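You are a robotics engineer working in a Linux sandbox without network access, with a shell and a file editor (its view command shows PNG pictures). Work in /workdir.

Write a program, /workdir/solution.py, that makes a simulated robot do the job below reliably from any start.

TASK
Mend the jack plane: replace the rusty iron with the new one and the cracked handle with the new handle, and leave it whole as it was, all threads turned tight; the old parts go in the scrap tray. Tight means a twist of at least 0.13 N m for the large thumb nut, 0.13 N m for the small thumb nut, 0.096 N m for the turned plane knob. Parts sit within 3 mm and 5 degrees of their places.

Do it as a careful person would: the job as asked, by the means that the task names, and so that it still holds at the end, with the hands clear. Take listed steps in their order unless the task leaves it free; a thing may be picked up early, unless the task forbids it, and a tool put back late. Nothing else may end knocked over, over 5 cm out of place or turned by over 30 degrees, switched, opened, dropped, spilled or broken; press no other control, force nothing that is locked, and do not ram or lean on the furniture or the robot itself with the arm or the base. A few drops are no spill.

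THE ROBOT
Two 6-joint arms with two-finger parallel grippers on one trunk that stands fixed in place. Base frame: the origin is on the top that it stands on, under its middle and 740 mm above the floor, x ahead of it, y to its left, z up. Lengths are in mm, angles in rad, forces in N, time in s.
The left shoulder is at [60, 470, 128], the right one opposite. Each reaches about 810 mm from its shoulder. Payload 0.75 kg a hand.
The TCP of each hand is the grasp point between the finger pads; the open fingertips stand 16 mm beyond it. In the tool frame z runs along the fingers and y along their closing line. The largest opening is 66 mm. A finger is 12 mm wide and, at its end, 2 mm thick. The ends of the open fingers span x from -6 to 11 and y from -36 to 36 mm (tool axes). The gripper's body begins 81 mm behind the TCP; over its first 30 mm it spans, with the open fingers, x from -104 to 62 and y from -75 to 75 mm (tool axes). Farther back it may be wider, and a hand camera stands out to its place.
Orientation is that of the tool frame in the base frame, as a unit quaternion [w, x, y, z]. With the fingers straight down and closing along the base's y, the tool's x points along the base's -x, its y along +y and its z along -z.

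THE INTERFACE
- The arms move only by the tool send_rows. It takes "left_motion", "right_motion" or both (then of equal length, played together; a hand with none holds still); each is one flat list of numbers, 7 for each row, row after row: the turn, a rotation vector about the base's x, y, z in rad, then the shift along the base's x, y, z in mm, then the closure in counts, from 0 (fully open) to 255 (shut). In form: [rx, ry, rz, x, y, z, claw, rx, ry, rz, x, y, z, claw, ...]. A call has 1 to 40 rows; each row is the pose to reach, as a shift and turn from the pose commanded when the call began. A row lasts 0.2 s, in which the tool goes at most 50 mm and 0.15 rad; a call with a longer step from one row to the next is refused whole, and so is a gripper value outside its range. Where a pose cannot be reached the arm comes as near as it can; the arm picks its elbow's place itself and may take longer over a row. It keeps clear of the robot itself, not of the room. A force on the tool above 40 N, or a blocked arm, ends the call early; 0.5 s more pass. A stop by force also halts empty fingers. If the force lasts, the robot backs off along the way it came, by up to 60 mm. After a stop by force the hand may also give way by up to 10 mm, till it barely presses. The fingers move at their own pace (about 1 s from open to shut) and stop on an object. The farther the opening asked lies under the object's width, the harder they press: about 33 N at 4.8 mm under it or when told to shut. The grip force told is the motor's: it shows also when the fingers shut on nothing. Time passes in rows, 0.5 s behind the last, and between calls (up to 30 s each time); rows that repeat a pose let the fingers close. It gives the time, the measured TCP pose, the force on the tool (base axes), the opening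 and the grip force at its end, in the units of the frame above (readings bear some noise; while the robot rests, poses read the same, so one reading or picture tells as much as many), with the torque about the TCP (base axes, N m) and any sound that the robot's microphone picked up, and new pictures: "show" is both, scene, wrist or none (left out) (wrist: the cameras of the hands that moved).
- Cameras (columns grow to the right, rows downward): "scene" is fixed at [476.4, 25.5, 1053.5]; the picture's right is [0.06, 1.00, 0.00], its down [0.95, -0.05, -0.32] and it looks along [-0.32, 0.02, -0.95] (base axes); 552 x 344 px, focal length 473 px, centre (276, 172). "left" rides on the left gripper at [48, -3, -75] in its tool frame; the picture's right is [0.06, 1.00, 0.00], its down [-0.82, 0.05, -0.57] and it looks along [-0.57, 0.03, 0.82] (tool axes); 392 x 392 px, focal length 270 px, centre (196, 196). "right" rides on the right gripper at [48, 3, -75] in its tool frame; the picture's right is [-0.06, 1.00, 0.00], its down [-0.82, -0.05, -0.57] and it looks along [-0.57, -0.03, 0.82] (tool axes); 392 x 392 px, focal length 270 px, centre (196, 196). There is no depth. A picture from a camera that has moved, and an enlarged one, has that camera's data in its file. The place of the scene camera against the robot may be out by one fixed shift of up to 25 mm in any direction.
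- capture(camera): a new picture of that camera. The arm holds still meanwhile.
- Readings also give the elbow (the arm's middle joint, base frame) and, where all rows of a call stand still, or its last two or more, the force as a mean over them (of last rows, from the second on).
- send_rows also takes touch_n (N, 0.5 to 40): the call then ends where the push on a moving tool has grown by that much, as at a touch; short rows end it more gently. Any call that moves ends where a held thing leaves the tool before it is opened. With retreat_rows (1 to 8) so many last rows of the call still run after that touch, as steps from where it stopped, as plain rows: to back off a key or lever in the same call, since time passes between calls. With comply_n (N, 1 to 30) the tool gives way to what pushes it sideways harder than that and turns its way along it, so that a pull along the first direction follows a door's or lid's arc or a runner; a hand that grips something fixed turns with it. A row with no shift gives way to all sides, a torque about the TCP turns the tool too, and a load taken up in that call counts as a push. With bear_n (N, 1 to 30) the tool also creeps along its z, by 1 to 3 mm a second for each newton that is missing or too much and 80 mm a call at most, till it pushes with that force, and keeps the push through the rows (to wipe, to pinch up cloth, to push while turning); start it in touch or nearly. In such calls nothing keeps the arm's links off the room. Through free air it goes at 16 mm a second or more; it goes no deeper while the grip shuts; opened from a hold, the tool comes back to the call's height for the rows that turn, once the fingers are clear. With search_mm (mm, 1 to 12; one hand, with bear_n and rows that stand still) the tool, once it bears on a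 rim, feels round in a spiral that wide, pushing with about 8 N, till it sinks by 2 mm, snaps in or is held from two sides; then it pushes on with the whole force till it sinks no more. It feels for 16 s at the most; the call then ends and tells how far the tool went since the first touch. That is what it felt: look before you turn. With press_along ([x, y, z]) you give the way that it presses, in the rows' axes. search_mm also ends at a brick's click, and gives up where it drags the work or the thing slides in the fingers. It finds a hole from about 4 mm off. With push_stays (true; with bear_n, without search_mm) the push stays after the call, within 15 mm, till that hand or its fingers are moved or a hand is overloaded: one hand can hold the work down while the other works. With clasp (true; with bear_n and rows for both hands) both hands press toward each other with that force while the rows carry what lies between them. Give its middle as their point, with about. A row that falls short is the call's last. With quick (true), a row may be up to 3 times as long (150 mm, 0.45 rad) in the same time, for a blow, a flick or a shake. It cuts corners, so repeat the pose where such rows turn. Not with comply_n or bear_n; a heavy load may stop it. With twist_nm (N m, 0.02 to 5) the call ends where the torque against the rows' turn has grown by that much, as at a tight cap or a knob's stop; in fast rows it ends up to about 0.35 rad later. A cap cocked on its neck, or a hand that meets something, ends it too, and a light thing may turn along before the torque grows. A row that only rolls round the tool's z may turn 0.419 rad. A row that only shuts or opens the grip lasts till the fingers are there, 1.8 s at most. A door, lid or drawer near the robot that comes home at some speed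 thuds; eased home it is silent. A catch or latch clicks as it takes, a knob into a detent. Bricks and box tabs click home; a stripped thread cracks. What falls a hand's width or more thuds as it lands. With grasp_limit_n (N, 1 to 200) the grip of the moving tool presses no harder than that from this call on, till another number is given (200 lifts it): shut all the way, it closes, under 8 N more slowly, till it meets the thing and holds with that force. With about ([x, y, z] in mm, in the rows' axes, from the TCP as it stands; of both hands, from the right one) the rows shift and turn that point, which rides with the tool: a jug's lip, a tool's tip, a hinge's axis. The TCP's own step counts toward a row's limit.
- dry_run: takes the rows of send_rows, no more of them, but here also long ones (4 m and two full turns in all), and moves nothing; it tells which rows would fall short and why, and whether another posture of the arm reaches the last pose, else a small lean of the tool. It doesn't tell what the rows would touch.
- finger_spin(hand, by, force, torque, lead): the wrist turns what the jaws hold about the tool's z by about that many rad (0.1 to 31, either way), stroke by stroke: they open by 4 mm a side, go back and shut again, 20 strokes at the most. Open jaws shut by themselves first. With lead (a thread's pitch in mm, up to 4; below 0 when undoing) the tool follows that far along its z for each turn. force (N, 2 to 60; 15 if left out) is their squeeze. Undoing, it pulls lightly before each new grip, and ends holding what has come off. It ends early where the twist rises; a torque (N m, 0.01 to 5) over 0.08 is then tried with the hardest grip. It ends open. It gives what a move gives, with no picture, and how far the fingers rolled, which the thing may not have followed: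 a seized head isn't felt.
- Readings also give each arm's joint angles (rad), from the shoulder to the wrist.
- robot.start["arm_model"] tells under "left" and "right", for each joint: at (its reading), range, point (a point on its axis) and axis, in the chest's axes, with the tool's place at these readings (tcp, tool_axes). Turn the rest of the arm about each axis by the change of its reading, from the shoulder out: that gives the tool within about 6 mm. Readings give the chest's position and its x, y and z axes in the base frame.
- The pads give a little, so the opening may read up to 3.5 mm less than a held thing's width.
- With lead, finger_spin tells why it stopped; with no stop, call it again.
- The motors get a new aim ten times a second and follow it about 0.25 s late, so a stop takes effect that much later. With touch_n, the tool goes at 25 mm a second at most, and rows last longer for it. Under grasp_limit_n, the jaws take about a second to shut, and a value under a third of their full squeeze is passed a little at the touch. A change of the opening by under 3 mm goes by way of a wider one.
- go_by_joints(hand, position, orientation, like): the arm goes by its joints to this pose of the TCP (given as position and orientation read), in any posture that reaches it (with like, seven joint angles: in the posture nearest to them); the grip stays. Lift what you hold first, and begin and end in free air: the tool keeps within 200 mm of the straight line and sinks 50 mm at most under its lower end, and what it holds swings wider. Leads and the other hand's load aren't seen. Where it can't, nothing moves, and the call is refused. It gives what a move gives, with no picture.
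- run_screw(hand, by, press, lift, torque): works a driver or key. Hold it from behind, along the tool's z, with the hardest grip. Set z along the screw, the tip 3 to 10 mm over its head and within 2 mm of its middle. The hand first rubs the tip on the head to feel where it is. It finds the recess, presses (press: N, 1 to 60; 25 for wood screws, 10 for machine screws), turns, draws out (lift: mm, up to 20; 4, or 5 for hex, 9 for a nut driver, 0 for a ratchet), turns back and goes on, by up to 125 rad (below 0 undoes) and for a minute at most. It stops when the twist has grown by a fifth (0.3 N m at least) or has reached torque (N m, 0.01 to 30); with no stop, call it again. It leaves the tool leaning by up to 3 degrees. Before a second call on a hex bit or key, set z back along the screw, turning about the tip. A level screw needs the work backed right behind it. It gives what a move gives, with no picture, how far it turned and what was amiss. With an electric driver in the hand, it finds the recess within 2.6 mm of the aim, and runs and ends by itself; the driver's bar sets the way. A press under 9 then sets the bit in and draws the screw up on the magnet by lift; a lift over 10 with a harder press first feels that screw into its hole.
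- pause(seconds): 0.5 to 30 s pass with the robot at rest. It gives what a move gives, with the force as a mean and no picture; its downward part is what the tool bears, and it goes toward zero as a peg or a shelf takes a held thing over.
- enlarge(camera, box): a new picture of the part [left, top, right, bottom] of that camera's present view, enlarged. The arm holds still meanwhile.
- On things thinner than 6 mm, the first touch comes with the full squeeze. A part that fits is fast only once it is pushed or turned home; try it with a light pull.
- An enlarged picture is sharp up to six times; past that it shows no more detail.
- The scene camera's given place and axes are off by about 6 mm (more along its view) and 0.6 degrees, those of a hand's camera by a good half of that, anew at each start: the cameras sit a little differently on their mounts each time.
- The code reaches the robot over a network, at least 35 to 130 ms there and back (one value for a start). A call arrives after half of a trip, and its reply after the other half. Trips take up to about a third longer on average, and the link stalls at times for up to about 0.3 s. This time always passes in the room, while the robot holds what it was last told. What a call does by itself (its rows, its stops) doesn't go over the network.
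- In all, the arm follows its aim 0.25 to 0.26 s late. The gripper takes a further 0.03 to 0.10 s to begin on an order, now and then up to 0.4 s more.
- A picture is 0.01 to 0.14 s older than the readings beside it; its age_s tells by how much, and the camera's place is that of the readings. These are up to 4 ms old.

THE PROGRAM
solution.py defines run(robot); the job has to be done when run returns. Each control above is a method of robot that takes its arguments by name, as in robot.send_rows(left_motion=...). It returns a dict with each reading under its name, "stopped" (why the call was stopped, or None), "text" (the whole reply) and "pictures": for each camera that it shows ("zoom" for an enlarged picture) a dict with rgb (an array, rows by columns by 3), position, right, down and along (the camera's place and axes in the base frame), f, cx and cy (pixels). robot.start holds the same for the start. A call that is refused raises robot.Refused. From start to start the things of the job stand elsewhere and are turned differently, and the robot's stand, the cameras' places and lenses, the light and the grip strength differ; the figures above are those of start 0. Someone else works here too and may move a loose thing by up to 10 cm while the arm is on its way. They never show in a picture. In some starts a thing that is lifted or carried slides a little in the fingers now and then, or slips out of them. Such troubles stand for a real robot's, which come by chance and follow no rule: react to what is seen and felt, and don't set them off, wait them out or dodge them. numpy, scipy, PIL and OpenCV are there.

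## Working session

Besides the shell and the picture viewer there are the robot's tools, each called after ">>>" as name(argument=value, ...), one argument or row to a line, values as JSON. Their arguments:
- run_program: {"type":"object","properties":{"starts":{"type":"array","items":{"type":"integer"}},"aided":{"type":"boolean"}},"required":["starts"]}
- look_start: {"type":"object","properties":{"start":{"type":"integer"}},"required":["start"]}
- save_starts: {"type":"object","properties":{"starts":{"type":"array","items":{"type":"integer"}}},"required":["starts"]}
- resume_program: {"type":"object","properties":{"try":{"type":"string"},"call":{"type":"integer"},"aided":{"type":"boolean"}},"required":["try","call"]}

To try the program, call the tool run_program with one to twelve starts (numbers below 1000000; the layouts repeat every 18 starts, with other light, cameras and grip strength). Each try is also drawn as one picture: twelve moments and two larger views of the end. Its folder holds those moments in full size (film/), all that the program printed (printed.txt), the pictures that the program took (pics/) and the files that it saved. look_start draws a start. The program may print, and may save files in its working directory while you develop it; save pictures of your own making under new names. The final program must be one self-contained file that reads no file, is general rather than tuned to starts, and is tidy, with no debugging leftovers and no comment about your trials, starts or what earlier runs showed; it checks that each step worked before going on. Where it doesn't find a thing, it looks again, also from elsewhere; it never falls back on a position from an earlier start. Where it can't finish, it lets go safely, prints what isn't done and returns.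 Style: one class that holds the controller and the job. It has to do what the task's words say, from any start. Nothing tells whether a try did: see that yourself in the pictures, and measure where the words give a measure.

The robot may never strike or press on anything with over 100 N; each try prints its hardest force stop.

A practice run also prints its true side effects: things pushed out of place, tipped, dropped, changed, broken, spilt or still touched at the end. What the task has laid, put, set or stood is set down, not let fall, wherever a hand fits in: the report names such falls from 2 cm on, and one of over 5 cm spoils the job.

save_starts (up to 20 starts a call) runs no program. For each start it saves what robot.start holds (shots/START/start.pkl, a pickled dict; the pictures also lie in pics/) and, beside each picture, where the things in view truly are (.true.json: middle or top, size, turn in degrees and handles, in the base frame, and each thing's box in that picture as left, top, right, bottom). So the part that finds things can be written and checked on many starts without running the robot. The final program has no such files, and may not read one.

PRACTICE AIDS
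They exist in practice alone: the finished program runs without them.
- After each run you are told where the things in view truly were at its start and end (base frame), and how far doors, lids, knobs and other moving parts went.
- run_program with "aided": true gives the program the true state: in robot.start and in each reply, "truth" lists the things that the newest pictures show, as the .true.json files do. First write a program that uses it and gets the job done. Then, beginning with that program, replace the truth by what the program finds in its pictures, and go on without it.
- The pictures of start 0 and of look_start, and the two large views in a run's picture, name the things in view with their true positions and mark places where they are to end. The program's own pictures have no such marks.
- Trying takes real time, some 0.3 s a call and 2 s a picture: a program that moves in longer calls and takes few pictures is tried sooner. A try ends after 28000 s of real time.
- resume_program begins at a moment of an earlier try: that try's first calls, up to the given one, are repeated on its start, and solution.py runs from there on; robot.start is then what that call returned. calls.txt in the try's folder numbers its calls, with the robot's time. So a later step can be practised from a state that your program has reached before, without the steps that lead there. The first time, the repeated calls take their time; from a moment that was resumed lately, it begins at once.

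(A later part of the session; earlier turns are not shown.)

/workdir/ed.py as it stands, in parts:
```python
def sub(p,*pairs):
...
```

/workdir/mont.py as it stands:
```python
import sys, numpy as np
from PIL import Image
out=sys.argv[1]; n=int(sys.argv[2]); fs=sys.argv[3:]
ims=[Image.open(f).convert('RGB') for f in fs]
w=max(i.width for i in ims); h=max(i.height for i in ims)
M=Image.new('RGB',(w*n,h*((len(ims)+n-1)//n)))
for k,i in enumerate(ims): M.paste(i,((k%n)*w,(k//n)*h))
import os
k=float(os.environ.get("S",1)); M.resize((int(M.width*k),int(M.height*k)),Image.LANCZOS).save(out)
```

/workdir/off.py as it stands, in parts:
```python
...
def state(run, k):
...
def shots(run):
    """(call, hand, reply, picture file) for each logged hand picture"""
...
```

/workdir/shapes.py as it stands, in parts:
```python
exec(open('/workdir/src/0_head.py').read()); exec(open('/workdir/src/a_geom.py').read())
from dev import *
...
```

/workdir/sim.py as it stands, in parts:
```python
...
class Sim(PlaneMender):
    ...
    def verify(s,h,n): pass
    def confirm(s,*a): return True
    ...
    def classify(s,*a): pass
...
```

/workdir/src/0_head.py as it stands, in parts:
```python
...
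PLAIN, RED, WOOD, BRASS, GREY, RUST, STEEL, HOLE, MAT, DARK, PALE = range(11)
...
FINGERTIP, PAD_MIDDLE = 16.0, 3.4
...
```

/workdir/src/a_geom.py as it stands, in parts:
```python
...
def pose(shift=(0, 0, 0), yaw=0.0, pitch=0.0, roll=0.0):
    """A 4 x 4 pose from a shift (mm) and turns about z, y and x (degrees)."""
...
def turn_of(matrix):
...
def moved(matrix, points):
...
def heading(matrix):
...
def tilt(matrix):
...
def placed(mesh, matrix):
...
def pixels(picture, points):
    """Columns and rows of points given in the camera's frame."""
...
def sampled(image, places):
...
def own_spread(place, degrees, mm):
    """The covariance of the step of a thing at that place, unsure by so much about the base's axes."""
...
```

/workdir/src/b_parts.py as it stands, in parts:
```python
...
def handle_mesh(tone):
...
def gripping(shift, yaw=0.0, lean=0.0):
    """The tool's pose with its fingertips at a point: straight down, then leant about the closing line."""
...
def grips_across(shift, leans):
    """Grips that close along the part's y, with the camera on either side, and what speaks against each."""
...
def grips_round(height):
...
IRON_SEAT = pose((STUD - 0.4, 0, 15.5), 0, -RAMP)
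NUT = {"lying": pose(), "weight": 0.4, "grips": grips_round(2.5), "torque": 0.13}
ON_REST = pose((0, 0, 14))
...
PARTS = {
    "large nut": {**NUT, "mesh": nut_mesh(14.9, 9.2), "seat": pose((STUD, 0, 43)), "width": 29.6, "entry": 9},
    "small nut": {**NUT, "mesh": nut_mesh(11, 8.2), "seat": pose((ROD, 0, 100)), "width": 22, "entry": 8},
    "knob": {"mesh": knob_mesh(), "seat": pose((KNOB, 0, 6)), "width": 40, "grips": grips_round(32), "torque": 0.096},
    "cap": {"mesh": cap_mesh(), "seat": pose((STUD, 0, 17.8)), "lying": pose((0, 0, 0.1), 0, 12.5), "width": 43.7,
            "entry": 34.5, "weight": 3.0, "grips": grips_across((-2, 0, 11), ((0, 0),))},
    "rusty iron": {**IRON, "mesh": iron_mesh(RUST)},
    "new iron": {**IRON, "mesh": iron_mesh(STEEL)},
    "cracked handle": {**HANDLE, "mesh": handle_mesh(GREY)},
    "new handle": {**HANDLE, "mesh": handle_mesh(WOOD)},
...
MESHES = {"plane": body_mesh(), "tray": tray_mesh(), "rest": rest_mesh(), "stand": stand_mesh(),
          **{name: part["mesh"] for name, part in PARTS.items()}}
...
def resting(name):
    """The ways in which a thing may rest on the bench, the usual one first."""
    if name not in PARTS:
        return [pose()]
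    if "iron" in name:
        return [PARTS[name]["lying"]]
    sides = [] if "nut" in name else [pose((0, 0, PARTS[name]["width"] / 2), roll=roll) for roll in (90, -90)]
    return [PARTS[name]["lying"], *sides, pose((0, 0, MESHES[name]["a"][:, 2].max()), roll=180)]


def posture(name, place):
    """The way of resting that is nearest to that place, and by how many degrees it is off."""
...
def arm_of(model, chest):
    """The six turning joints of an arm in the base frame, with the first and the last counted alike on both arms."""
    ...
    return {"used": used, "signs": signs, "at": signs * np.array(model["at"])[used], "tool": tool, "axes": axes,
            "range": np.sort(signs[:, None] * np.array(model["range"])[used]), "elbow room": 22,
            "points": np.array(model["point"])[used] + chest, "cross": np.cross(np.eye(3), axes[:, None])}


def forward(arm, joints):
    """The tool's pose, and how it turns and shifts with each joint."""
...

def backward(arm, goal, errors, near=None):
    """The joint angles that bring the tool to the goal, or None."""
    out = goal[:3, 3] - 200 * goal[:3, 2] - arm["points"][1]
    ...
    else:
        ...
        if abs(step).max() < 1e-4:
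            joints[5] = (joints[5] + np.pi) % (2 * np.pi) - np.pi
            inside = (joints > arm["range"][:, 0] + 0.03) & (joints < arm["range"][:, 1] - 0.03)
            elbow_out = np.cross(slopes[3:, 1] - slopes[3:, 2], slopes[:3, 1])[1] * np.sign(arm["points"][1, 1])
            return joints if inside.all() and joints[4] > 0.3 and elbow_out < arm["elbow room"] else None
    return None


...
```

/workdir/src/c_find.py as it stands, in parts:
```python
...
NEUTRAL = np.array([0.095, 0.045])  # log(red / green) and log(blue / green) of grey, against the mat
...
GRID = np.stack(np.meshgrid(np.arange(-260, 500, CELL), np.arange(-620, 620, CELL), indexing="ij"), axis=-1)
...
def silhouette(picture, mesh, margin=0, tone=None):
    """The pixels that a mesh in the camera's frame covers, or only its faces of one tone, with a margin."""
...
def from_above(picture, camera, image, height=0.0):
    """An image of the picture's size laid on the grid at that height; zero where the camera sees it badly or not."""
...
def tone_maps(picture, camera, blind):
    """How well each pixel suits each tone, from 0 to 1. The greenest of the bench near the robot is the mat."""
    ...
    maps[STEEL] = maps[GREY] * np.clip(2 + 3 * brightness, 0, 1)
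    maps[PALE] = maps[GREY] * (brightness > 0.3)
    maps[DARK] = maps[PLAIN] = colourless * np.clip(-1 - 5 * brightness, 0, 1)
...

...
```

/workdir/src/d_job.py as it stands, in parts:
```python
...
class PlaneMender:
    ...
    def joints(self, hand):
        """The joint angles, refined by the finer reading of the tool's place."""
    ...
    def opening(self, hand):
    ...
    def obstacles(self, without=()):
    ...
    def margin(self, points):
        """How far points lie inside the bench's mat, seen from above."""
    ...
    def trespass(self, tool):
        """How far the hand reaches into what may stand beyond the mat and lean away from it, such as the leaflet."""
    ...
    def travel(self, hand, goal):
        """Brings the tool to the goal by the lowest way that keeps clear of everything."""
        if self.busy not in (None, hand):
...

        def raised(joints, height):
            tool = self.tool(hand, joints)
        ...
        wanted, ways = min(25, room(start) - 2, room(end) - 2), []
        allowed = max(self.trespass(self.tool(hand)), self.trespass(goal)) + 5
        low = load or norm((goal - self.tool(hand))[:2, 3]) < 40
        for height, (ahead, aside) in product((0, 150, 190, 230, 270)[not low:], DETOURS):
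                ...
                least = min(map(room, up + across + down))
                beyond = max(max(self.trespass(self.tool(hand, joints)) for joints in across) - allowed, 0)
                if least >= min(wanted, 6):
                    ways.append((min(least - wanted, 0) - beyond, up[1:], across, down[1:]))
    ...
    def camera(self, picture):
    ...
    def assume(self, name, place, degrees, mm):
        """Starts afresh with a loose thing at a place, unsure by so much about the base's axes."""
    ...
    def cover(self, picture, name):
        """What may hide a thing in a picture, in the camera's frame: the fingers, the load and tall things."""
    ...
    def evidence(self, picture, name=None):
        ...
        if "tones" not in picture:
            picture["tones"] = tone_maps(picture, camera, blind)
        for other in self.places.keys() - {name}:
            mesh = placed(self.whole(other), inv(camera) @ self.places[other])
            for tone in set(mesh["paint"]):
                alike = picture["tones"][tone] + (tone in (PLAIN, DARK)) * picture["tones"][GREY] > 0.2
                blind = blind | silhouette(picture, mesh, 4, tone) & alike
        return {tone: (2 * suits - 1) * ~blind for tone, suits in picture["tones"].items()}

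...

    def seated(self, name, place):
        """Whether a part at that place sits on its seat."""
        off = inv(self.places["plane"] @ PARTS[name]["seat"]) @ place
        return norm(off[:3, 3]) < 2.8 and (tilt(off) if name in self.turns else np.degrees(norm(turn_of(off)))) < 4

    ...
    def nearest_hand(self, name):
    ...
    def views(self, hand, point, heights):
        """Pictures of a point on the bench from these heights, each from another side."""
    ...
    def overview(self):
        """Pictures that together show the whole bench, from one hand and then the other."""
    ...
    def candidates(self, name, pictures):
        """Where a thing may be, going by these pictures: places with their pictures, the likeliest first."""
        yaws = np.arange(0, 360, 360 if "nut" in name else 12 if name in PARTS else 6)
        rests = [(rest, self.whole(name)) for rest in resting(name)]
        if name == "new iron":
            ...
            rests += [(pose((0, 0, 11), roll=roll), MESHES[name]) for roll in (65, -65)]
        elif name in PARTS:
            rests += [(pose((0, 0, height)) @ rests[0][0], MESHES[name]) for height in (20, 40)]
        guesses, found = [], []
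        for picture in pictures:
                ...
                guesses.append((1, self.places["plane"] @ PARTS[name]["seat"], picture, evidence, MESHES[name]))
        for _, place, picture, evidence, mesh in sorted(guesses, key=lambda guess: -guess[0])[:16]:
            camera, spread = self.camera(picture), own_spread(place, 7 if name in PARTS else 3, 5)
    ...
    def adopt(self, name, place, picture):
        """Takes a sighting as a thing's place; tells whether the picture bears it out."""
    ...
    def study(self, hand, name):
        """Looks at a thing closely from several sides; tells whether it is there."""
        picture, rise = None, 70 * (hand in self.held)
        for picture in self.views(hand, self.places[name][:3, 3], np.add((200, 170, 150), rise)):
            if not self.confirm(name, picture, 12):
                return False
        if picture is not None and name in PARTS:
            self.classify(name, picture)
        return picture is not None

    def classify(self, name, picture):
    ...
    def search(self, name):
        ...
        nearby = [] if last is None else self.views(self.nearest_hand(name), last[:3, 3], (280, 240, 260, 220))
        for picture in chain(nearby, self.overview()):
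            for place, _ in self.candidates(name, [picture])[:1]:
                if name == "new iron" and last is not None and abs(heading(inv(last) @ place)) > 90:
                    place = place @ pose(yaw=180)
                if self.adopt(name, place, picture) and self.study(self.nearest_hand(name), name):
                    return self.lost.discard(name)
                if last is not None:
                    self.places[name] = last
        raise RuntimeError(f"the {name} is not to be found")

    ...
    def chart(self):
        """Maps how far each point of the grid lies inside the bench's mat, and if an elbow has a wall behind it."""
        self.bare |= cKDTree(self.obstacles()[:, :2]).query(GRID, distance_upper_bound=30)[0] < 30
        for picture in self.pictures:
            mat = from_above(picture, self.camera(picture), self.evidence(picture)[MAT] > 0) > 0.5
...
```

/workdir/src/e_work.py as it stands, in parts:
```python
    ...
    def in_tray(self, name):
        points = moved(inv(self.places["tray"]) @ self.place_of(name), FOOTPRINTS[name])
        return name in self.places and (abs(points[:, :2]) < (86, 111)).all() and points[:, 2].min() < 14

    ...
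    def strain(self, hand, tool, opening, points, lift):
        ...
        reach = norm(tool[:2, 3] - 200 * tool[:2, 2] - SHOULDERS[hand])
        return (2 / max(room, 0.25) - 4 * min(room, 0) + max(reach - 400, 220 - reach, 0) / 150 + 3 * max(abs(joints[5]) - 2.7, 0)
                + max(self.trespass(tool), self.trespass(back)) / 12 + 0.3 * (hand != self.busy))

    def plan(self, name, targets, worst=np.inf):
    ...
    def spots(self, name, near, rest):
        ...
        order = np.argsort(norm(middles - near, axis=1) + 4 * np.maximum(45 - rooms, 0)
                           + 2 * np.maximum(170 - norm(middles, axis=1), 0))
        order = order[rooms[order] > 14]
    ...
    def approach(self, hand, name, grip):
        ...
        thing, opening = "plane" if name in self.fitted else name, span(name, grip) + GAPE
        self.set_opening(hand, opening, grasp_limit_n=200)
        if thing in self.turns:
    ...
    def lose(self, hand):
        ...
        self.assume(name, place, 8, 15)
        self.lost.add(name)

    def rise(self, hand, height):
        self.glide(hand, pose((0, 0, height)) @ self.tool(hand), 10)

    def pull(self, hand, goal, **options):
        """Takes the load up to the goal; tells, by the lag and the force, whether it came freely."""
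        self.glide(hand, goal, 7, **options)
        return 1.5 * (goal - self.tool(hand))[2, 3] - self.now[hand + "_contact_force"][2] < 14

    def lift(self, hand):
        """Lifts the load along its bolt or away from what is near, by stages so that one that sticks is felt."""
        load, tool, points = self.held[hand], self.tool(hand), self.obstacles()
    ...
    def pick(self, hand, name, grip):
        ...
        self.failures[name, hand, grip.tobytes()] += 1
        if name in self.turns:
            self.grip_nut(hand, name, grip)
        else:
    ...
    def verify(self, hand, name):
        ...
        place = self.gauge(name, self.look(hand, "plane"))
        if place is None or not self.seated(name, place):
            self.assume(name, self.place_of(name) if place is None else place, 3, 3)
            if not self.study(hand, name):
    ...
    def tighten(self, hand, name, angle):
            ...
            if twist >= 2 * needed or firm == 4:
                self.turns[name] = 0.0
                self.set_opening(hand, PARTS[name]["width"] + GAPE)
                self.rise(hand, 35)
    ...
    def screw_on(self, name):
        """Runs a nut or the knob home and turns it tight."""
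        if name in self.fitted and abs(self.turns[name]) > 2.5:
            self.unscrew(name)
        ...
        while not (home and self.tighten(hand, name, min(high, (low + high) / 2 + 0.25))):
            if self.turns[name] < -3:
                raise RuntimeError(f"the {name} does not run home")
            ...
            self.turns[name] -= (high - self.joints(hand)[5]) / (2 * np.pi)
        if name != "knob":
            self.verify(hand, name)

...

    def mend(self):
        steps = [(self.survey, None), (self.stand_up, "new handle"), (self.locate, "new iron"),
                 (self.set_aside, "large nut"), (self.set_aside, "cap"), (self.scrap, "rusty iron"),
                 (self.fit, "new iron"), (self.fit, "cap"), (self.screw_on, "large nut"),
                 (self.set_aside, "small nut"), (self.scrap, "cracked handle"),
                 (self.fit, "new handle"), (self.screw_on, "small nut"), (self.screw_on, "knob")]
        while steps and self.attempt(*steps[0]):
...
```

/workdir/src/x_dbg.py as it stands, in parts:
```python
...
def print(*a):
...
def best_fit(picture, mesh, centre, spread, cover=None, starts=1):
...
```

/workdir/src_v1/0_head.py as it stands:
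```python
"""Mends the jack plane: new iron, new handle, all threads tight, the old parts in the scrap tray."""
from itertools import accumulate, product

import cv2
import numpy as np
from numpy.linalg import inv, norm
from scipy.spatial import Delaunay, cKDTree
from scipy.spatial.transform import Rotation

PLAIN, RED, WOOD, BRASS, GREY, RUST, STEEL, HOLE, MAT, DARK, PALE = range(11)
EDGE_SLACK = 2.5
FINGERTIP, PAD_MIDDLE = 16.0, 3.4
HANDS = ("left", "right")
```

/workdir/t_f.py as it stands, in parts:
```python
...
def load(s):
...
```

View /tmp/m.png

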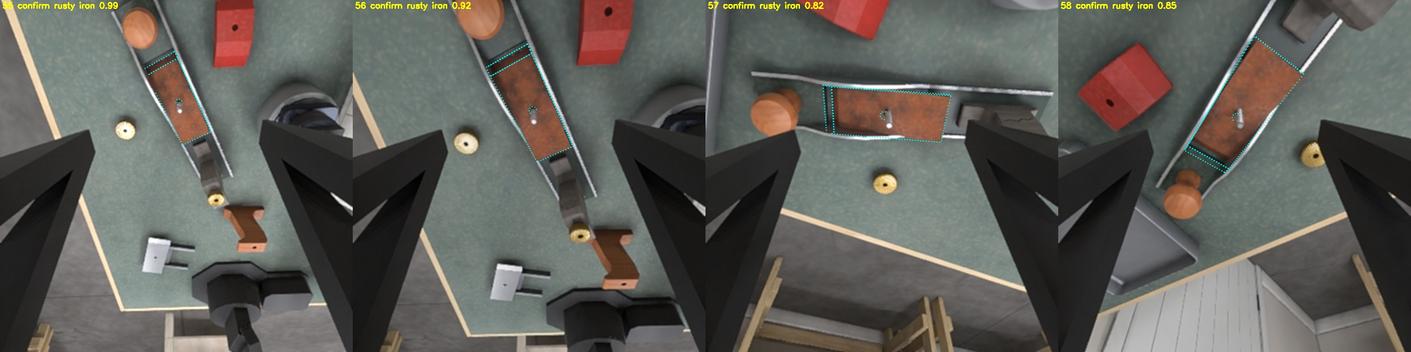

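```bash
cd /workdir && sed -n 150,283p src/a_geom.py
```

```text
def within(picture, places, margin=2):
    rows, columns = picture["rgb"].shape[:2]
    return ((places >= margin) & (places <= [columns - 1 - margin, rows - 1 - margin])).all(axis=-1)


def sampled(image, places):
    flat = places.reshape(len(places), -1, 2).astype(np.float32)
    values = cv2.remap(image, flat, None, cv2.INTER_LINEAR, borderMode=cv2.BORDER_REPLICATE)
    return values.reshape(places.shape[:-1] + image.shape[2:])


def hidden(points, mesh, slack=0.4):
    """Which points lie behind the mesh; both are given in the camera's frame."""
    corners = mesh["triangles"][(mesh["facing"] * mesh["triangles"][:, 0]).sum(axis=1) < 0]
    corners = corners[abs(np.linalg.det(corners)) > 1e-3]
    if not len(corners) or not len(points):
        return np.zeros(len(points), bool)
    weights = np.linalg.inv(corners).astype(np.float32)
    a, b, c = (points.astype(np.float32) @ weights[:, :, k].T for k in range(3))
    behind = a + b + c > 1 + slack / np.maximum(points[:, 2:], 1)
    return ((a >= 0) & (b >= 0) & (c >= 0) & behind).any(axis=1)


def outline(picture, mesh, view, cover=None, spacing=4.0, most=900):
    """Points on the edges of the mesh that the picture shows, with the edges' numbers and normals in it."""
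    seen = placed(mesh, view)
    one, two = (seen["one"] * seen["a"]).sum(axis=1) < 0, (seen["two"] * seen["a"]).sum(axis=1) < 0
    edges = np.flatnonzero((one != two) | (mesh["sharp"] & one))
    a, b = seen["a"][edges], seen["b"][edges]
    depth = np.maximum((a[:, 2] + b[:, 2]) / 2, 60)
    lengths = norm(np.cross(b - a, unit(a + b)), axis=1) * picture["f"] / depth
    ends = np.cumsum(lengths)
    along = np.arange(spacing / 2, ends[-1], spacing)
    which = np.searchsorted(ends, along)
    share = 1 - (ends[which] - along) / lengths[which]
    points = a[which] + share[:, None] * (b - a)[which]
    keep = np.flatnonzero((points[:, 2] > 20) & within(picture, pixels(picture, points)))
    keep = keep[::1 + len(keep) // (2 * most)]
    keep = keep[~hidden(points[keep], seen if cover is None else joined(seen, cover))]
    which, share, points = which[keep], share[keep], points[keep]
    places = pixels(picture, points)
    normals = unit(pixels(picture, points + 0.1 * unit(b - a)[which]) - places) @ [[0, 1], [-1, 0]]
    outward = pixels(picture, points + 0.1 * unit(seen["one"] + seen["two"])[edges[which]]) - places
    normals *= np.where((normals * outward).sum(axis=1) < 0, -1, 1)[:, None]
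    return {"points": points, "places": places, "normals": normals, "edges": edges[which], "share": share,
            "rim": (one != two)[edges[which]]}


def edge_peaks(picture, line, reach):
    """Colour steps across an outline within so many pixels: their offsets and weights."""
    if "soft" not in picture:
        picture["soft"] = cv2.GaussianBlur(np.sqrt(picture["rgb"].astype(np.float32) * 255), (0, 0), 0.7)
    offsets = np.arange(-np.ceil(reach) - 2, np.ceil(reach) + 3)
    across = line["places"][:, None] + offsets[None, :, None] * line["normals"][:, None]
    aside = (line["normals"] @ [[0, 1], [-1, 0]])[:, None] * 1.5
    colours = sum(sampled(picture["soft"], across + k * aside) for k in (-1, 0, 1)) / 3
    slope = norm(colours[:, 2:] - colours[:, :-2], axis=2) / 2
    low, middle, high = slope[:, :-2], slope[:, 1:-1], slope[:, 2:]
    peak = (middle >= low) & (middle > high) & within(picture, across[:, 2:-2], 1)
    place = offsets[2:-2] + 0.5 * (low - high) / np.minimum(low - 2 * middle + high, -1e-3) * peak
    return place, peak * np.clip((middle - 2.5) / 9, 0, 1) * (0.6 + 0.4 * middle / (middle.max(axis=1)[:, None] + 1e-6))


def edge_slopes(picture, line, view):
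    """How far each outline point moves along its normal for a small step of the mesh in its own frame."""
    points, normals = line["points"], line["normals"]
    pull = np.c_[normals, -(normals * points[:, :2]).sum(axis=1) / points[:, 2]] * picture["f"] / points[:, 2:]
    pull = pull @ view[:3, :3]
    return np.c_[np.cross(moved(inv(view), points), pull), pull]


def fit_edges(pictures, mesh, view, spread, cover=None, reaches=(8, 4, 2), centre=None):
    """Lays the mesh on the edges in pictures taken from one place.

    view is the mesh's pose in the camera's frame, spread the covariance of its step from centre and
    reaches the search widths in pixels of the first picture. Gives the view, the share of outline that
    found an edge and the view's covariance."""
    centre = view if centre is None else centre
    prior, share, stiffness = inv(spread), 0.0, inv(spread)
    for reach in reaches:
        sets = []
        for picture in pictures:
            line = outline(picture, mesh, view, cover)
            zoom = picture["f"] / pictures[0]["f"]
            if len(line["points"]) > 5:
                sets.append((edge_slopes(picture, line, view), *edge_peaks(picture, line, reach * zoom), zoom))
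        if not sets:
            return view, 0.0, spread
        start, step = step_of(inv(centre) @ view), np.zeros(6)
        for width in np.geomspace(reach / 2, reach / 4, 6):
            stiffness, push, found = prior.copy(), -prior @ (start + step), []
            for slopes, offsets, weights, zoom in sets:
                sigma = max(width * zoom, 0.7)
                misses = offsets - (slopes @ step)[:, None]
                likely = weights * np.exp(-0.5 * (misses / sigma) ** 2)
                total = likely.sum(axis=1)
                trust = total / (total + 0.15)
                scale = trust / (EDGE_SLACK * sigma) ** 2
                stiffness += slopes.T @ (slopes * scale[:, None])
                push += slopes.T @ (scale * (likely * misses).sum(axis=1) / (total + 1e-9))
                found.append(total > 0.15)
            step += np.linalg.solve(stiffness, push)
            share = np.concatenate(found).mean()
        view = view @ nudge(step)
    return view, share, inv(stiffness)


def camera_spread(view, degrees, mm):
    """The covariance of a mesh's step, for a camera that is unsure by so much about its own axes."""
    slopes = np.transpose([step_of(inv(view) @ nudge(step) @ view) for step in np.eye(6) * 1e-4]) / 1e-4
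    return slopes @ np.diag(np.r_[np.radians(degrees) * np.ones(3), mm * np.ones(3)] ** 2) @ slopes.T


def own_spread(place, degrees, mm):
    """The covariance of the step of a thing at that place, unsure by so much about the base's axes."""
    axes = np.kron(np.eye(2), place[:3, :3].T)
    return axes @ np.diag(np.r_[np.radians(degrees) * np.ones(3), mm * np.ones(3)] ** 2) @ axes.T


def best_fit(picture, mesh, centre, spread, cover=None, starts=1):
    """The best of so many fits that begin round the centre, each searching as widely as the spread asks."""
    line = outline(picture, mesh, centre, cover)
    if len(line["points"]) < 20:
        return centre, 0.0, spread
    slopes = edge_slopes(picture, line, centre)
    doubt = np.sqrt(np.percentile(((slopes @ spread) * slopes).sum(axis=1), 80))
    reaches = [reach for reach in (16, 8) if reach < 4 * doubt] + [4, 2]
    steps = np.random.default_rng(0).multivariate_normal(np.zeros(6), spread, starts)
    steps[:2] = 0
    fits = [fit_edges([picture], mesh, centre @ nudge(step), spread, cover, (4, 2) if k == 1 else reaches, centre)
            for k, step in enumerate(steps)]
    return max(fits, key=lambda fit: fit[1])
```

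```bash
cd /workdir && cat > /tmp/b.py <<'E'
import sys; sys.path.insert(0,'/workdir')
from off import *
import json
from PIL import Image
def pic(m,s):
    n,h,r,f=s; j=json.load(open(f[:-4]+'.json')); m.now=r
    return dict(rgb=np.array(Image.open(f).convert('RGB')),f=j.get('f',j.get('focal')),cx=j['cx'],cy=j['cy'],hand=h,joints=m.joints(h),opening=m.opening(h))
def bevel(m,p,name):
    view=inv(m.camera(p))@m.places[name]
    view=best_fit(p,MESHES[name],view,own_spread(m.places[name],1,1.5),m.cover(p,name),2)[0]
    xs=np.array([55.5,46,36]); out=[]
    for s in (-1,1):
        pts=np.array([[(s*x,y,2-2*(x>51)*(s<0)) for y in np.linspace(-17,17,12)] for x in xs])
        v=np.log(sampled(p['rgb'].astype(np.float32).mean(axis=2),pixels(p,moved(view,pts)))+4).mean(axis=1)
        out.append(v[0]-v[1])
    return out
if __name__=='__main__':
  for s in list(range(136,148)):
    run=f'031_start{s}'; m=state(run,3); n1=pickle.load(open(f'runs/{run}/state3.pkl','rb'))[1]
    S=[x for x in shots(run) if x[0]<=n1][-3:]
    print(s,[np.round(bevel(m,pic(m,x),'new iron'),2).tolist() for x in S])
E
python3 /tmp/b.py
```

```text
136 [[-0.17000000178813934, -0.0], [-0.25, 0.0], [-0.029999999329447746, -0.0]]
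137 [[-0.18000000715255737, -0.0], [-0.17000000178813934, 0.0], [-0.27000001072883606, -0.009999999776482582]]
138 [[-0.25, 0.0], [-0.28999999165534973, 0.0], [-0.15000000596046448, 0.03999999910593033]]
139 [[-0.05999999865889549, -0.0], [-0.15000000596046448, -0.0], [-0.009999999776482582, -0.0]]
140 [[-0.2800000011920929, 0.0], [-0.3199999928474426, 0.0], [-0.12999999523162842, 0.05999999865889549]]
141 [[-0.17000000178813934, -0.0], [-0.4000000059604645, 0.0], [-0.3799999952316284, -0.0]]
142 [[-0.18000000715255737, 0.0], [-0.03999999910593033, 0.05000000074505806], [-0.10999999940395355, -0.05999999865889549]]
143 [[-0.28999999165534973, -0.0], [-0.28999999165534973, 0.0], [-0.09000000357627869, 0.0]]
144 [[-0.28999999165534973, 0.009999999776482582], [-0.12999999523162842, 0.07000000029802322], [-0.03999999910593033, 0.029999999329447746]]
145 [[-0.07000000029802322, 0.07999999821186066], [0.009999999776482582, 0.05000000074505806], [-0.019999999552965164, 0.0]]
146 [[-0.1599999964237213, 0.0], [-0.23000000417232513, -0.0], [-0.2800000011920929, -0.0]]
147 [[-0.1599999964237213, -0.0], [-0.25, -0.0], [-0.14000000059604645, 0.0]]
```

```bash
cd /workdir && cat > /tmp/c.py <<'E'
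import sys; sys.path.insert(0,'/workdir')
from off import *
fs=[]
for run in ('028_start113','028_start119'):
    st=sorted(int(f.split('r')[-1][:-4]) for f in glob.glob(f'runs/{run}/state10r*'))[0]
    S=[x for x in shots(run) if x[0]>st][:3]; fs+=[x[3] for x in S]
    print(run,st,[x[0] for x in S],file=sys.stderr)
print(' '.join(fs))
E
S=0.6 python3 mont.py /tmp/m.png 6 $(python3 /tmp/c.py)
```

```text
028_start113 1067 [1072, 1074, 1077]
028_start119 536 [540, 545, 549]
```

View /tmp/m.png

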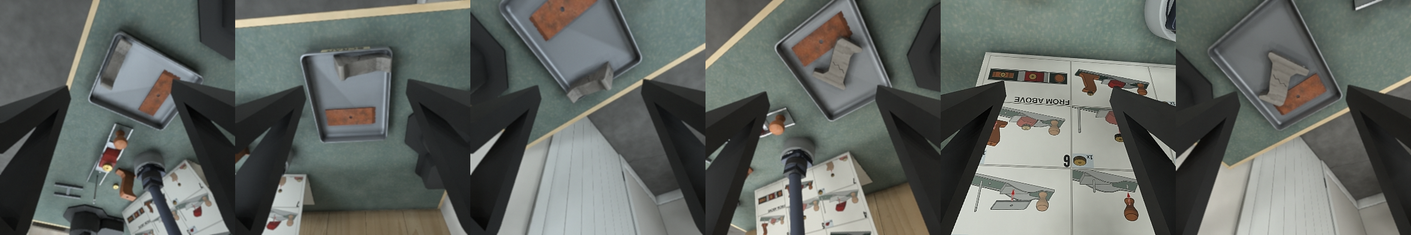

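```bash
cd /workdir && grep -n "MAT\b.*=\|= range" src/a_geom.py | head -3; cat > /tmp/d.py <<'E'
import sys; sys.path.insert(0,'/workdir'); sys.path.insert(0,'/tmp')
from off import *
from b import pic
def chroma(p,m):
    camera=m.camera(p); blind=silhouette(p,m.cover(p,None),4)
    logs = np.log(cv2.GaussianBlur(p["rgb"].astype(np.float32), (0, 0), 0.9) + 4)
    colours = np.dstack([logs[..., 0] - logs[..., 1], logs[..., 2] - logs[..., 1], logs[..., 1]])
    bench = from_above(p, camera, ~blind & (colours[..., 2] > 3.6)) * (norm(GRID / (1, 1.7), axis=2) < 360) > 0.99
    samples = np.stack([from_above(p, camera, colours[..., k])[bench] for k in range(3)], axis=1)
    redness = samples @ (2, 1, 0)
    colours -= np.median(samples[redness <= np.percentile(redness, 8) + 0.08], axis=0)
    colours[...,:2]-=NEUTRAL
    return colours,blind
for s in list(range(136,148)):
    run=f'031_start{s}'; m=state(run,11); n1=pickle.load(open(f'runs/{run}/state11.pkl','rb'))[1]
    x=[x for x in shots(run) if x[0]<=n1][-1]; p=pic(m,x); c,blind=chroma(p,m)
    sil=lambda n,k: silhouette(p,placed(MESHES[n],inv(m.camera(p))@m.places[n]),k)
    h=cv2.erode(np.uint8(sil('cracked handle',0)&~blind),np.ones((7,7)))>0
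    t=(cv2.erode(np.uint8(sil('tray',0)&~blind),np.ones((7,7)))>0)&~sil('cracked handle',5)&~sil('rusty iron',5)
    print(s,'handle',np.median(c[h],axis=0),c[h].std(axis=0)[:2],'tray',np.median(c[t],axis=0),c[t].std(axis=0)[:2])
E
python3 /tmp/d.py
```

```text
136 handle [ 0.04 -0.04 -0.16] [0.01 0.01] tray [-0.02  0.02 -0.18] [0.01 0.01]
137 handle [ 0.04 -0.05 -0.2 ] [0.01 0.02] tray [-0.02  0.03 -0.17] [0.01 0.01]
138 handle [ 0.03 -0.01 -0.  ] [0.01 0.01] tray [-0.02  0.05  0.01] [0.01 0.01]
139 handle [ 0.04 -0.04 -0.14] [0.01 0.01] tray [-0.02  0.02 -0.16] [0.01 0.01]
140 handle [ 0.04 -0.05 -0.28] [0.01 0.01] tray [-0.02  0.03 -0.25] [0.01 0.01]
141 handle [ 0.05 -0.04 -0.15] [0.01 0.01] tray [-0.01  0.02 -0.22] [0.01 0.01]
142 handle [ 0.04 -0.03 -0.21] [0.01 0.01] tray [-0.01  0.03 -0.2 ] [0.01 0.01]
143 handle [ 0.04 -0.05 -0.25] [0.01 0.01] tray [-0.02  0.03  0.01] [0.01 0.01]
144 handle [ 0.04 -0.05  0.07] [0.01 0.01] tray [-0.01  0.02 -0.17] [0.02 0.01]
145 handle [ 0.04 -0.05 -0.18] [0.01 0.01] tray [-0.02  0.03 -0.21] [0.01 0.01]
146 handle [ 0.04 -0.06 -0.27] [0.01 0.01] tray [-0.03  0.02 -0.15] [0.01 0.01]
147 handle [ 0.04 -0.05 -0.12] [0.01 0.01] tray [-0.02  0.03 -0.1 ] [0.01 0.01]
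```

```bash
cd /workdir && cat src/0_head.py; grep -n "PLAIN" src/a_geom.py | head; cat ed.py; cat sim.py | head -60; cat t_f.py
```

```text
"""Mends the jack plane: new iron, new handle, all threads tight, the old parts in the scrap tray."""
from collections import Counter
from itertools import accumulate, chain, product

import cv2
import numpy as np
from numpy.linalg import inv, norm
from scipy.spatial import Delaunay, cKDTree
from scipy.spatial.transform import Rotation

PLAIN, RED, WOOD, BRASS, GREY, RUST, STEEL, HOLE, MAT, DARK, PALE = range(11)
EDGE_SLACK = 2.5
FINGERTIP, PAD_MIDDLE = 16.0, 3.4
HANDS = ("left", "right")


def sub(p,*pairs):
    s=open(p).read()
    for a,b in pairs:
        assert s.count(a)==1,(p,a,s.count(a))
        s=s.replace(a,b)
    open(p,'w').write(s)
def between(p,a,b,new):
    s=open(p).read(); i=s.index(a); j=s.index(b,i); open(p,'w').write(s[:i]+new+s[j:])
A,B,C,D,E=('/workdir/src/'+f+'.py' for f in ('a_geom','b_parts','c_find','d_job','e_work'))
"""Kinematic dry job: perfect arms, true places, no pictures. sim.py [layouts] (env SEED: shuffle loose things, DROP: chance of a drop)"""
from off import *
import json, sys, os, traceback
from multiprocessing import Pool
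TN={'plane':'jack plane','tray':'scrap tray','new iron':'new iron','new handle':'new handle'}
class R:
    class Refused(Exception): pass
class Sim(PlaneMender):
    def joints(s,h): return s.q[h].copy() if hasattr(s,'q') else super().joints(h)
    def opening(s,h): return s.w[h]
    def force(s,h): return 0
    def edges(s,h,j): return np.array([j,j])
    def send(s,h,aims,**o):
        s.q[h]=s.aims[h]=aims[-1]; s.t+=.2*len(aims)+.5
        return 'twist_nm' not in o or (o['twist_nm']<.1 and s.turns[s.part]>.9)
    def anchor(s,h): s.adrift[h]=False
    def set_opening(s,h,w,**o): s.w[h]=w; s.claws[h]=255*(1-w/66); s.t+=1
    def close(s,h,n,w,force=200): s.w[h]=w-1.5; s.claws[h]=255
    def photo(s,h): s.t+=.8; return {'hand':h}
    def look(s,h,n): return s.photo(h)
    def inspect(s,p): pass
    def verify(s,h,n): pass
    def confirm(s,*a): return True
    def search(s,n):
        assert s.study(s.nearest_hand(n),n),'no view'; s.lost.discard(n)
    def classify(s,*a): pass
    def tug(s,h): return h not in s.held
    def survey(s):
        for h in HANDS: s.q[h]=s.aims[h]=s.solve(h,PARKED[h])
        list(s.overview())
        for n in ('plane','tray','new handle'): s.search(n)
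    def locate(s,n): s.search(n)
    def plan(s,n,*a):
        r=super().plan(n,*a)
        if r: s.out.append(f"{n.split()[0][:2]}{n.split()[-1][:1]}:{r[0][0]}{180-tilt(s.place_of(n)@r[1]):.0f}>({r[2][0,3]:.0f},{r[2][1,3]:.0f})")
        return r
    def wrist_for(s,n):
        r=super().wrist_for(n); s.out.append(f"{n[0]}@{r[0][0]}{r[2]-r[1]:.1f}"); return r
    def attempt(s,step,n):
        s.part=n
        try: step(n) if n else step(); return True
        except RuntimeError as e: s.out.append(f"\n   FAIL {step.__name__} {n}: {e} {[f.name for f in traceback.extract_tb(e.__traceback__)][1:]}"); return False
def make(L):
    r=R(); r.start=pickle.load(open(f'shots/{L}/start.pkl','rb')); m=Sim(r); m.q=dict(m.aims); m.w=dict.fromkeys(HANDS,66.); m.t=0; m.out=[]
    t={o['name']:o for o in json.load(open(f'shots/{L}/pics/000_scene.true.json'))['things']}
    for k in range(L+18,78,18): t={**{o['name']:o for o in json.load(open(f'shots/{k}/pics/000_scene.true.json'))['things']},**t}
    for n,k in TN.items(): m.places[n]=pose((*t[k]['centre'][:2],14*(n=='new iron')),t[k]['yaw'])
    m.places['rest']=m.places['new iron']
    if L==1: m.places['new handle']=state('025_start73',1).places['new handle']
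    if L==15: m.places['new handle']=state('025_start87',1).places['new handle']
    c=state('025_start79' if L==7 else '025_start78',3); m.margins=np.maximum(c.margins,np.where((abs(GRID[...,0]-(60 if L==7 else 170))<110)&(abs(GRID[...,1])<380),50,-99)).astype(np.float32)
    m.arms['right' if L==7 else 'left']['elbow room']=150
    return m
def one(L):
    m=make(L); t0=time.time(); import io,contextlib
    with contextlib.redirect_stdout(io.StringIO()): m.mend()
    return f"{L} {m.t:.0f}s cpu{time.time()-t0:.0f} "+' '.join(m.out)
if __name__=='__main__':
    for o in Pool(2).imap(one,[int(a) for a in sys.argv[1:]] or range(18)): print(o,flush=True)
from off import *
import sys
from multiprocessing import Pool
TN={'plane':'jack plane','tray':'scrap tray','new iron':'new iron','new handle':'new handle'}
MID={'plane':(0,0,54),'tray':(0,0,14),'new iron':(0,0,0),'new handle':(0,0,47)}
def load(s):
    d,views,tr=pickle.load(open(f'runs/023_start{s}/survey.pkl','rb')); tr={t['name']:t for t in tr}
    m=PlaneMender.__new__(PlaneMender); m.__dict__.update(d); m.fitted={"knob", "rusty iron", "cap", "large nut", "cracked handle", "small nut"}
    m.arms=m.chains; m.lost=set(); m.bare=np.zeros(GRID.shape[:2],bool); m.margins=np.full(GRID.shape[:2],99,np.float32)
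    pics=[]
    for k,(h,m.now,pic) in enumerate(views): pics.append(dict(pic,hand=h,joints=m.joints(h),opening=m.opening(h),k=k))
    return m,pics,tr
def desc(n,P,t):
    c=moved(P,MID[n])-t['centre']; dy=(heading(P)-t['yaw']+180)%360-180
    if n=='tray': dy=(dy+90)%180-90
    return '%s(%d,%d,%d y%d t%d)'%(n[-6:],*c,dy,tilt(P)-t['tilt'])
def one(s):
    m,pics,tr=load(s); t0=time.time()
    m.prepare=lambda h:0; m.overview=lambda:pics; m.study=lambda *a:True; m.search=lambda n:print(s,'SEARCH',n)
    m.survey(); m.locate('new iron'); m.pictures=[]
    pickle.dump({a:b for a,b in m.__dict__.items() if not callable(b)},open(f'/tmp/m{s}.pkl','wb'))
    im=np.dstack([np.uint8(np.clip(128+m.margins,0,255)*(abs(m.margins)>6))]*3)
    for p in m.obstacles(): 
        r,c=((p[:2]-GRID[0,0])/CELL).round().astype(int)
        if 0<=r<im.shape[0] and 0<=c<im.shape[1]: im[r,c]=(255,120,0)
    return f"{s} {time.time()-t0:.0f}s "+' '.join(desc(n,m.places[n],tr[TN[n]]) for n in TN if n in m.places)+' pale '+' '.join('%.2f'%p['tones'][PALE][196:].mean() for p in pics[::5]),im
if __name__=='__main__':
    R=Pool(2).map(one,[int(a) for a in sys.argv[1:]] or (54,55,56,57,58,59,60,61,62,64,65,69))
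    for o,_ in R: print(o)
    dev.sheet('/tmp/m1.png',[r[1] for r in R],4)
```

```bash
cd /workdir && cp -r src src_v2 && python3 - <<'E'
from ed import *
sub('/workdir/src/0_head.py',("DARK, PALE = range(11)","DARK, PALE, ASH = range(12)"))
sub(B,('handle_mesh(GREY)','handle_mesh(ASH)'),
('''NUT = {"lying": pose(), "weight": 0.4, "grips": grips_round(2.5), "torque": 0.13}''',
 '''SLANTS = ((45, 4), (-45, 4), (135, 4), (-135, 4))
NUT = {"lying": pose(), "weight": 0.4, "torque": 0.13, "grips": grips_round(2.5) + grips_across((0, 0, 8), SLANTS)}'''),
('''            "entry": 34.5, "weight": 3.0, "grips": grips_across((-2, 0, 11), ((0, 0),))},''',
 '''            "waist": 23.6, "entry": 34.5, "weight": 3.0,
            "grips": grips_across((-2, 0, 11), ((0, 0), (20, 3), (-20, 3), (160, 4), (-160, 4), *SLANTS))
            + [grip for x, z in ((-2, 16), (-20, 8), (15, 13)) for grip in grips_across((x, 0, z), ((0, 3.5), *SLANTS))]
            + [(pose((5, 0, 12.5), 0, -6, roll) @ gripping((0, 0, 6), yaw, lean) @ pose((-PAD_MIDDLE, 0, 0)), 4)
               for roll, yaw, lean in product((90, -90), (0, 180), (0, 35, -35, 50, -50))]},'''),
('''    sides = [] if "nut" in name else [pose((0, 0, PARTS[name]["width"] / 2), roll=roll) for roll in (90, -90)]
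    return [PARTS[name]["lying"], *sides, pose((0, 0, MESHES[name]["a"][:, 2].max()), roll=180)]''',
'''    turns = [pose(pitch=90), pose(pitch=-90)] if "nut" in name else [pose(roll=90), pose(roll=-90)]
    turns = [pose(pitch=88)] * (name == "cap") + turns + [pose(roll=180)]
    return [PARTS[name]["lying"], *(pose((0, 0, -moved(turn, MESHES[name]["a"])[:, 2].min())) @ turn for turn in turns)]'''),
('''"elbow room": 22,''','''"elbow room": 25,'''),
('''def backward(arm, goal, errors, near=None):
    """The joint angles that bring the tool to the goal, or None."""''',
'''def leeway(arm, joints):
    """How far a posture keeps from the limits of the joints and of the elbow's room, in tenths of a rad or in cm."""
    slopes = forward(arm, joints)[1]
    elbow_out = np.cross(slopes[3:, 1] - slopes[3:, 2], slopes[:3, 1])[1] * np.sign(arm["points"][1, 1])
    angle = min(*(joints - arm["range"][:, 0]), *(arm["range"][:, 1] - joints), joints[4] - 0.27)
    return min(10 * angle, (arm["elbow room"] - elbow_out) / 10)


def backward(arm, goal, errors, near=None):
    """The joint angles that bring the tool to the goal, or None; the last joint may stop a little short."""'''),
('''            joints[5] = (joints[5] + np.pi) % (2 * np.pi) - np.pi
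            inside = (joints > arm["range"][:, 0] + 0.03) & (joints < arm["range"][:, 1] - 0.03)
            elbow_out = np.cross(slopes[3:, 1] - slopes[3:, 2], slopes[:3, 1])[1] * np.sign(arm["points"][1, 1])
            return joints if inside.all() and joints[4] > 0.3 and elbow_out < arm["elbow room"] else None''',
'''            angle = (joints[5] + np.pi) % (2 * np.pi) - np.pi
            joints[5] = np.clip(angle, *(arm["range"][5] + (0.03, -0.03)))
            return joints if leeway(arm, joints) > 0.2 and abs(angle - joints[5]) < 0.08 else None'''))
sub(C,('''    maps[PALE] =''','''    maps[ASH] = maps[GREY] * np.clip(chroma @ (20, -20) - 0.1, 0, 1)
    maps[PALE] ='''))
sub(D,('''                alike = picture["tones"][tone] + (tone in (PLAIN, DARK)) * picture["tones"][GREY] > 0.2
                blind = blind | silhouette(picture, mesh, 4, tone) & alike
        return {tone: (2 * suits - 1) * ~blind for tone, suits in picture["tones"].items()}''',
'''                alike = tones[tone] + (tone in (PLAIN, DARK)) * tones[GREY] - (other == "tray") * tones[ASH] > 0.2
                blind = blind | silhouette(picture, mesh, 4, tone) & alike
        return {tone: (2 * suits - 1) * ~blind for tone, suits in tones.items()}'''),
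('''            picture["tones"] = tone_maps(picture, camera, blind)
''','''            picture["tones"] = tone_maps(picture, camera, blind)
        tones = picture["tones"]
'''),
# seat tolerance
('''        return norm(off[:3, 3]) < 2.8 and (tilt(off) if name in self.turns else np.degrees(norm(turn_of(off)))) < 4''',
'''        mm, degrees = norm(off[:3, 3]), tilt(off) if name in self.turns else np.degrees(norm(turn_of(off)))
        return mm < 2.8 * leniency and degrees < 4 * leniency'''),
('''    def seated(self, name, place):''','''    def seated(self, name, place, leniency=1.0):'''),
('''        yaws = np.arange(0, 360, 360 if "nut" in name else 12 if name in PARTS else 6)
''','''        yaws = np.arange(0, 360, 30 if "nut" in name else 12 if name in PARTS else 6)
'''),
('''        for _, place, picture, evidence, mesh in sorted(guesses, key=lambda guess: -guess[0])[:16]:''',
'''        guesses = [guess for guess in guesses if self.margin(guess[1][None, :3, 3]) > -55]
        for _, place, picture, evidence, mesh in sorted(guesses, key=lambda guess: -guess[0])[:16]:'''),
('''        if name in PARTS:
            self.assume(name, place, 8, 15)
        else:''','''        if name in PARTS and "plane" in self.places and self.seated(name, place, 1.6):
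            self.assume(name, self.places["plane"] @ PARTS[name]["seat"], 0.7, (1, 1, 0.7 + 2 * (name in self.turns)))
        elif name in PARTS:
            self.assume(name, place, 8, 15)
        else:'''),
('''        picture, rise = None, 70 * (hand in self.held)
        for picture in self.views(hand, self.places[name][:3, 3], np.add((200, 170, 150), rise)):
            if not self.confirm(name, picture, 12):
                return False
        if picture is not None and name in PARTS:
            self.classify(name, picture)
        return picture is not None
''','''        pictures, rise = [], 70 * (hand in self.held)
        for picture in self.views(hand, self.places[name][:3, 3], np.add((200, 170, 150), rise)):
            if not self.confirm(name, picture, 12):
                return False
            pictures.append(picture)
        if name == "new iron" and sum(map(self.bevel, pictures)) < -0.08:
            self.assume(name, self.places[name] @ pose(yaw=180), 1, 1)
        if pictures and name in PARTS:
            self.classify(name, pictures[-1])
        return bool(pictures)

    def bevel(self, picture):
        """How much darker the new iron looks where its bevel should be than at its other end."""
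        points = [(x, y, 2) for x in (-55.5, -46, 46, 55.5) for y in range(-16, 17, 4)]
        places = pixels(picture, moved(inv(self.camera(picture)) @ self.places["new iron"], points))
        shades = np.log(sampled(picture["rgb"].mean(axis=2), places) + 4).reshape(4, -1).mean(axis=1)
        return shades @ (-1, 1, -1, 1)
'''),
('''        for picture in chain(nearby, self.overview()):
            for place, _ in self.candidates(name, [picture])[:1]:
                if name == "new iron" and last is not None and abs(heading(inv(last) @ place)) > 90:
                    place = place @ pose(yaw=180)
                if self.adopt(name, place, picture) and self.study(self.nearest_hand(name), name):
                    return self.lost.discard(name)
                if last is not None:
                    self.places[name] = last
''','''        self.lost.add(name)
        for picture in chain(nearby, self.overview()):
            for place, _ in self.candidates(name, [picture])[:1]:
                if name == "new iron" and last is not None and abs(heading(inv(last) @ place)) > 90:
                    place = place @ pose(yaw=180)
                try:
                    if self.adopt(name, place, picture) and self.study(self.nearest_hand(name), name):
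                        return self.lost.discard(name)
                finally:
                    if name in self.lost and last is not None:
                        self.places[name] = last
'''),
('''        self.bare |= cKDTree(self.obstacles()[:, :2]).query(GRID, distance_upper_bound=30)[0] < 30
''','''        leaning = [name for name, place in self.places.items() if posture(name, place)[1] > 5]
        self.bare |= cKDTree(self.obstacles(leaning)[:, :2]).query(GRID, distance_upper_bound=30)[0] < 30
'''),
('''        allowed = max(self.trespass(self.tool(hand)), self.trespass(goal)) + 5
''','''        allowed = np.maximum(stray(start), stray(end)) + 5
'''),
('''        def raised(joints, height):''','''        def stray(joints):
            tool = self.tool(hand, joints)
            return self.trespass(tool), max(70 - self.margin(tool[None, :3, 3])[0], 0) / 2 if load else 0

        def raised(joints, height):'''),
('''                beyond = max(max(self.trespass(self.tool(hand, joints)) for joints in across) - allowed, 0)
''','''                beyond = np.maximum(np.max(list(map(stray, across)), axis=0) - allowed, 0).sum()
'''),
('"""Brings the tool to the goal by the lowest way that keeps clear of everything."""','"""Brings the tool to the goal by the lowest way that keeps clear of everything, and a load over the mat."""'))
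sub(E,('''        return name in self.places and (abs(points[:, :2]) < (86, 111)).all() and points[:, 2].min() < 14''',
'''        return name in self.places and (abs(points.mean(axis=0)[:2]) < (70, 95)).all() and points[:, 2].min() < 14'''),
('''        return (2 / max(room, 0.25) - 4 * min(room, 0) + max(reach - 400, 220 - reach, 0) / 150 + 3 * max(abs(joints[5]) - 2.7, 0)
                + max''','''        return (2 / max(room, 0.25) - 4 * min(room, 0) + max(reach - 400, 220 - reach, 0) / 150
                + 2 * max(1.5 - leeway(self.arms[hand], joints), 0) + max(abs(joints[5]) - 2.6, 0)
                + max'''),
('''                           + 2 * np.maximum(170 - norm(middles, axis=1), 0))''',
'''                           + 2 * np.maximum(170 - norm(middles, axis=1), 0) + np.maximum(90 - self.margin(middles), 0))'''),
('''        if name in self.turns:
            self.grip_nut''','''        if name in self.turns and tilt(grip) > 170:
            self.grip_nut'''),
('''        if place is None or not self.seated(name, place):
            self.assume''','''        if place is None or not self.seated(name, place, 1.6 if name in self.turns else 1):
            self.assume'''),
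('''                self.turns[name] = 0.0
                self.set_opening''','''                self.set_opening'''),
('''        if name != "knob":
            self.verify(hand, name)''','''        if self.turns[name] > 2.5:
            raise RuntimeError(f"the {name} jams on its bolt")
        self.turns[name] = 0.0
        if name != "knob":
            self.verify(hand, name)'''),
('''        if name in self.fitted and abs(self.turns[name]) > 2.5:''','''        if name in self.fitted and name != "knob" and abs(self.turns[name]) > 2.5:'''),
('''            if self.turns[name] < -3:''','''            if self.turns[name] < -4:'''),
('''    def mend(self):
''','''    def mend(self):
        """Does the job. The large nut is tightened once more at the end, since what it clamps may have settled."""
'''),
('''                 (self.set_aside, "small nut"), (self.scrap, "cracked handle"),
                 (self.fit, "new handle"), (self.screw_on, "small nut"), (self.screw_on, "knob")]''',
'''                 (self.set_aside, "small nut"), (self.scrap, "cracked handle"), (self.fit, "new handle"),
                 (self.screw_on, "small nut"), (self.screw_on, "knob"), (self.screw_on, "large nut")]'''))
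E
grep -n "^def pose" -A8 src/a_geom.py; sed -i 's/^    def tug(s,h)/    def wring(s,h,n): return 1\n    def tug(s,h)/' sim.py; ./build.sh && time python3 sim.py | cut -c1-230
```

```text
2:def pose(shift=(0, 0, 0), yaw=0.0, pitch=0.0, roll=0.0):
3-    """A 4 x 4 pose from a shift (mm) and turns about z, y and x (degrees)."""
4-    out = np.eye(4)
5-    out[:3, :3] = Rotation.from_euler("ZYX", [yaw, pitch, roll], degrees=True).as_matrix()
6-    out[:3, 3] = shift
7-    return out
8-
9-
10-def nudge(step):
1803 solution.pymultiprocessing.pool.RemoteTraceback: 
"""
Traceback (most recent call last):
  File "/workdir/sim.py", line 57, in one
    with contextlib.redirect_stdout(io.StringIO()): m.mend()
                                                    ~~~~~~^^
  File "<string>", line 1794, in mend
  File "/workdir/sim.py", line 42, in attempt
    try: step(n) if n else step(); return True
         ~~~~^^^
  File "/workdir/sim.py", line 33, in locate
    def locate(s,n): s.search(n)
                     ~~~~~~~~^^^
  File "/workdir/sim.py", line 25, in search
    assert s.study(s.nearest_hand(n),n),'no view'; s.lost.discard(n)
           ~~~~~~~^^^^^^^^^^^^^^^^^^^^^
  File "<string>", line 1156, in study
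  File "<string>", line 1165, in bevel
  File "<string>", line 943, in camera
KeyError: 'joints'
"""

The above exception was the direct cause of the following exception:

Traceback (most recent call last):
  File "/workdir/sim.py", line 60, in <module>
    for o in Pool(2).imap(one,[int(a) for a in sys.argv[1:]] or range(18)): print(o,flush=True)
             ~~~~~~~~~~~~^^^^^^^^^^^^^^^^^^^^^^^^^^^^^^^^^^^^^^^^^^^^^^^^^
KeyError: 'joints'

real	0m4.540s
user	0m8.627s
sys	0m0.100s
```

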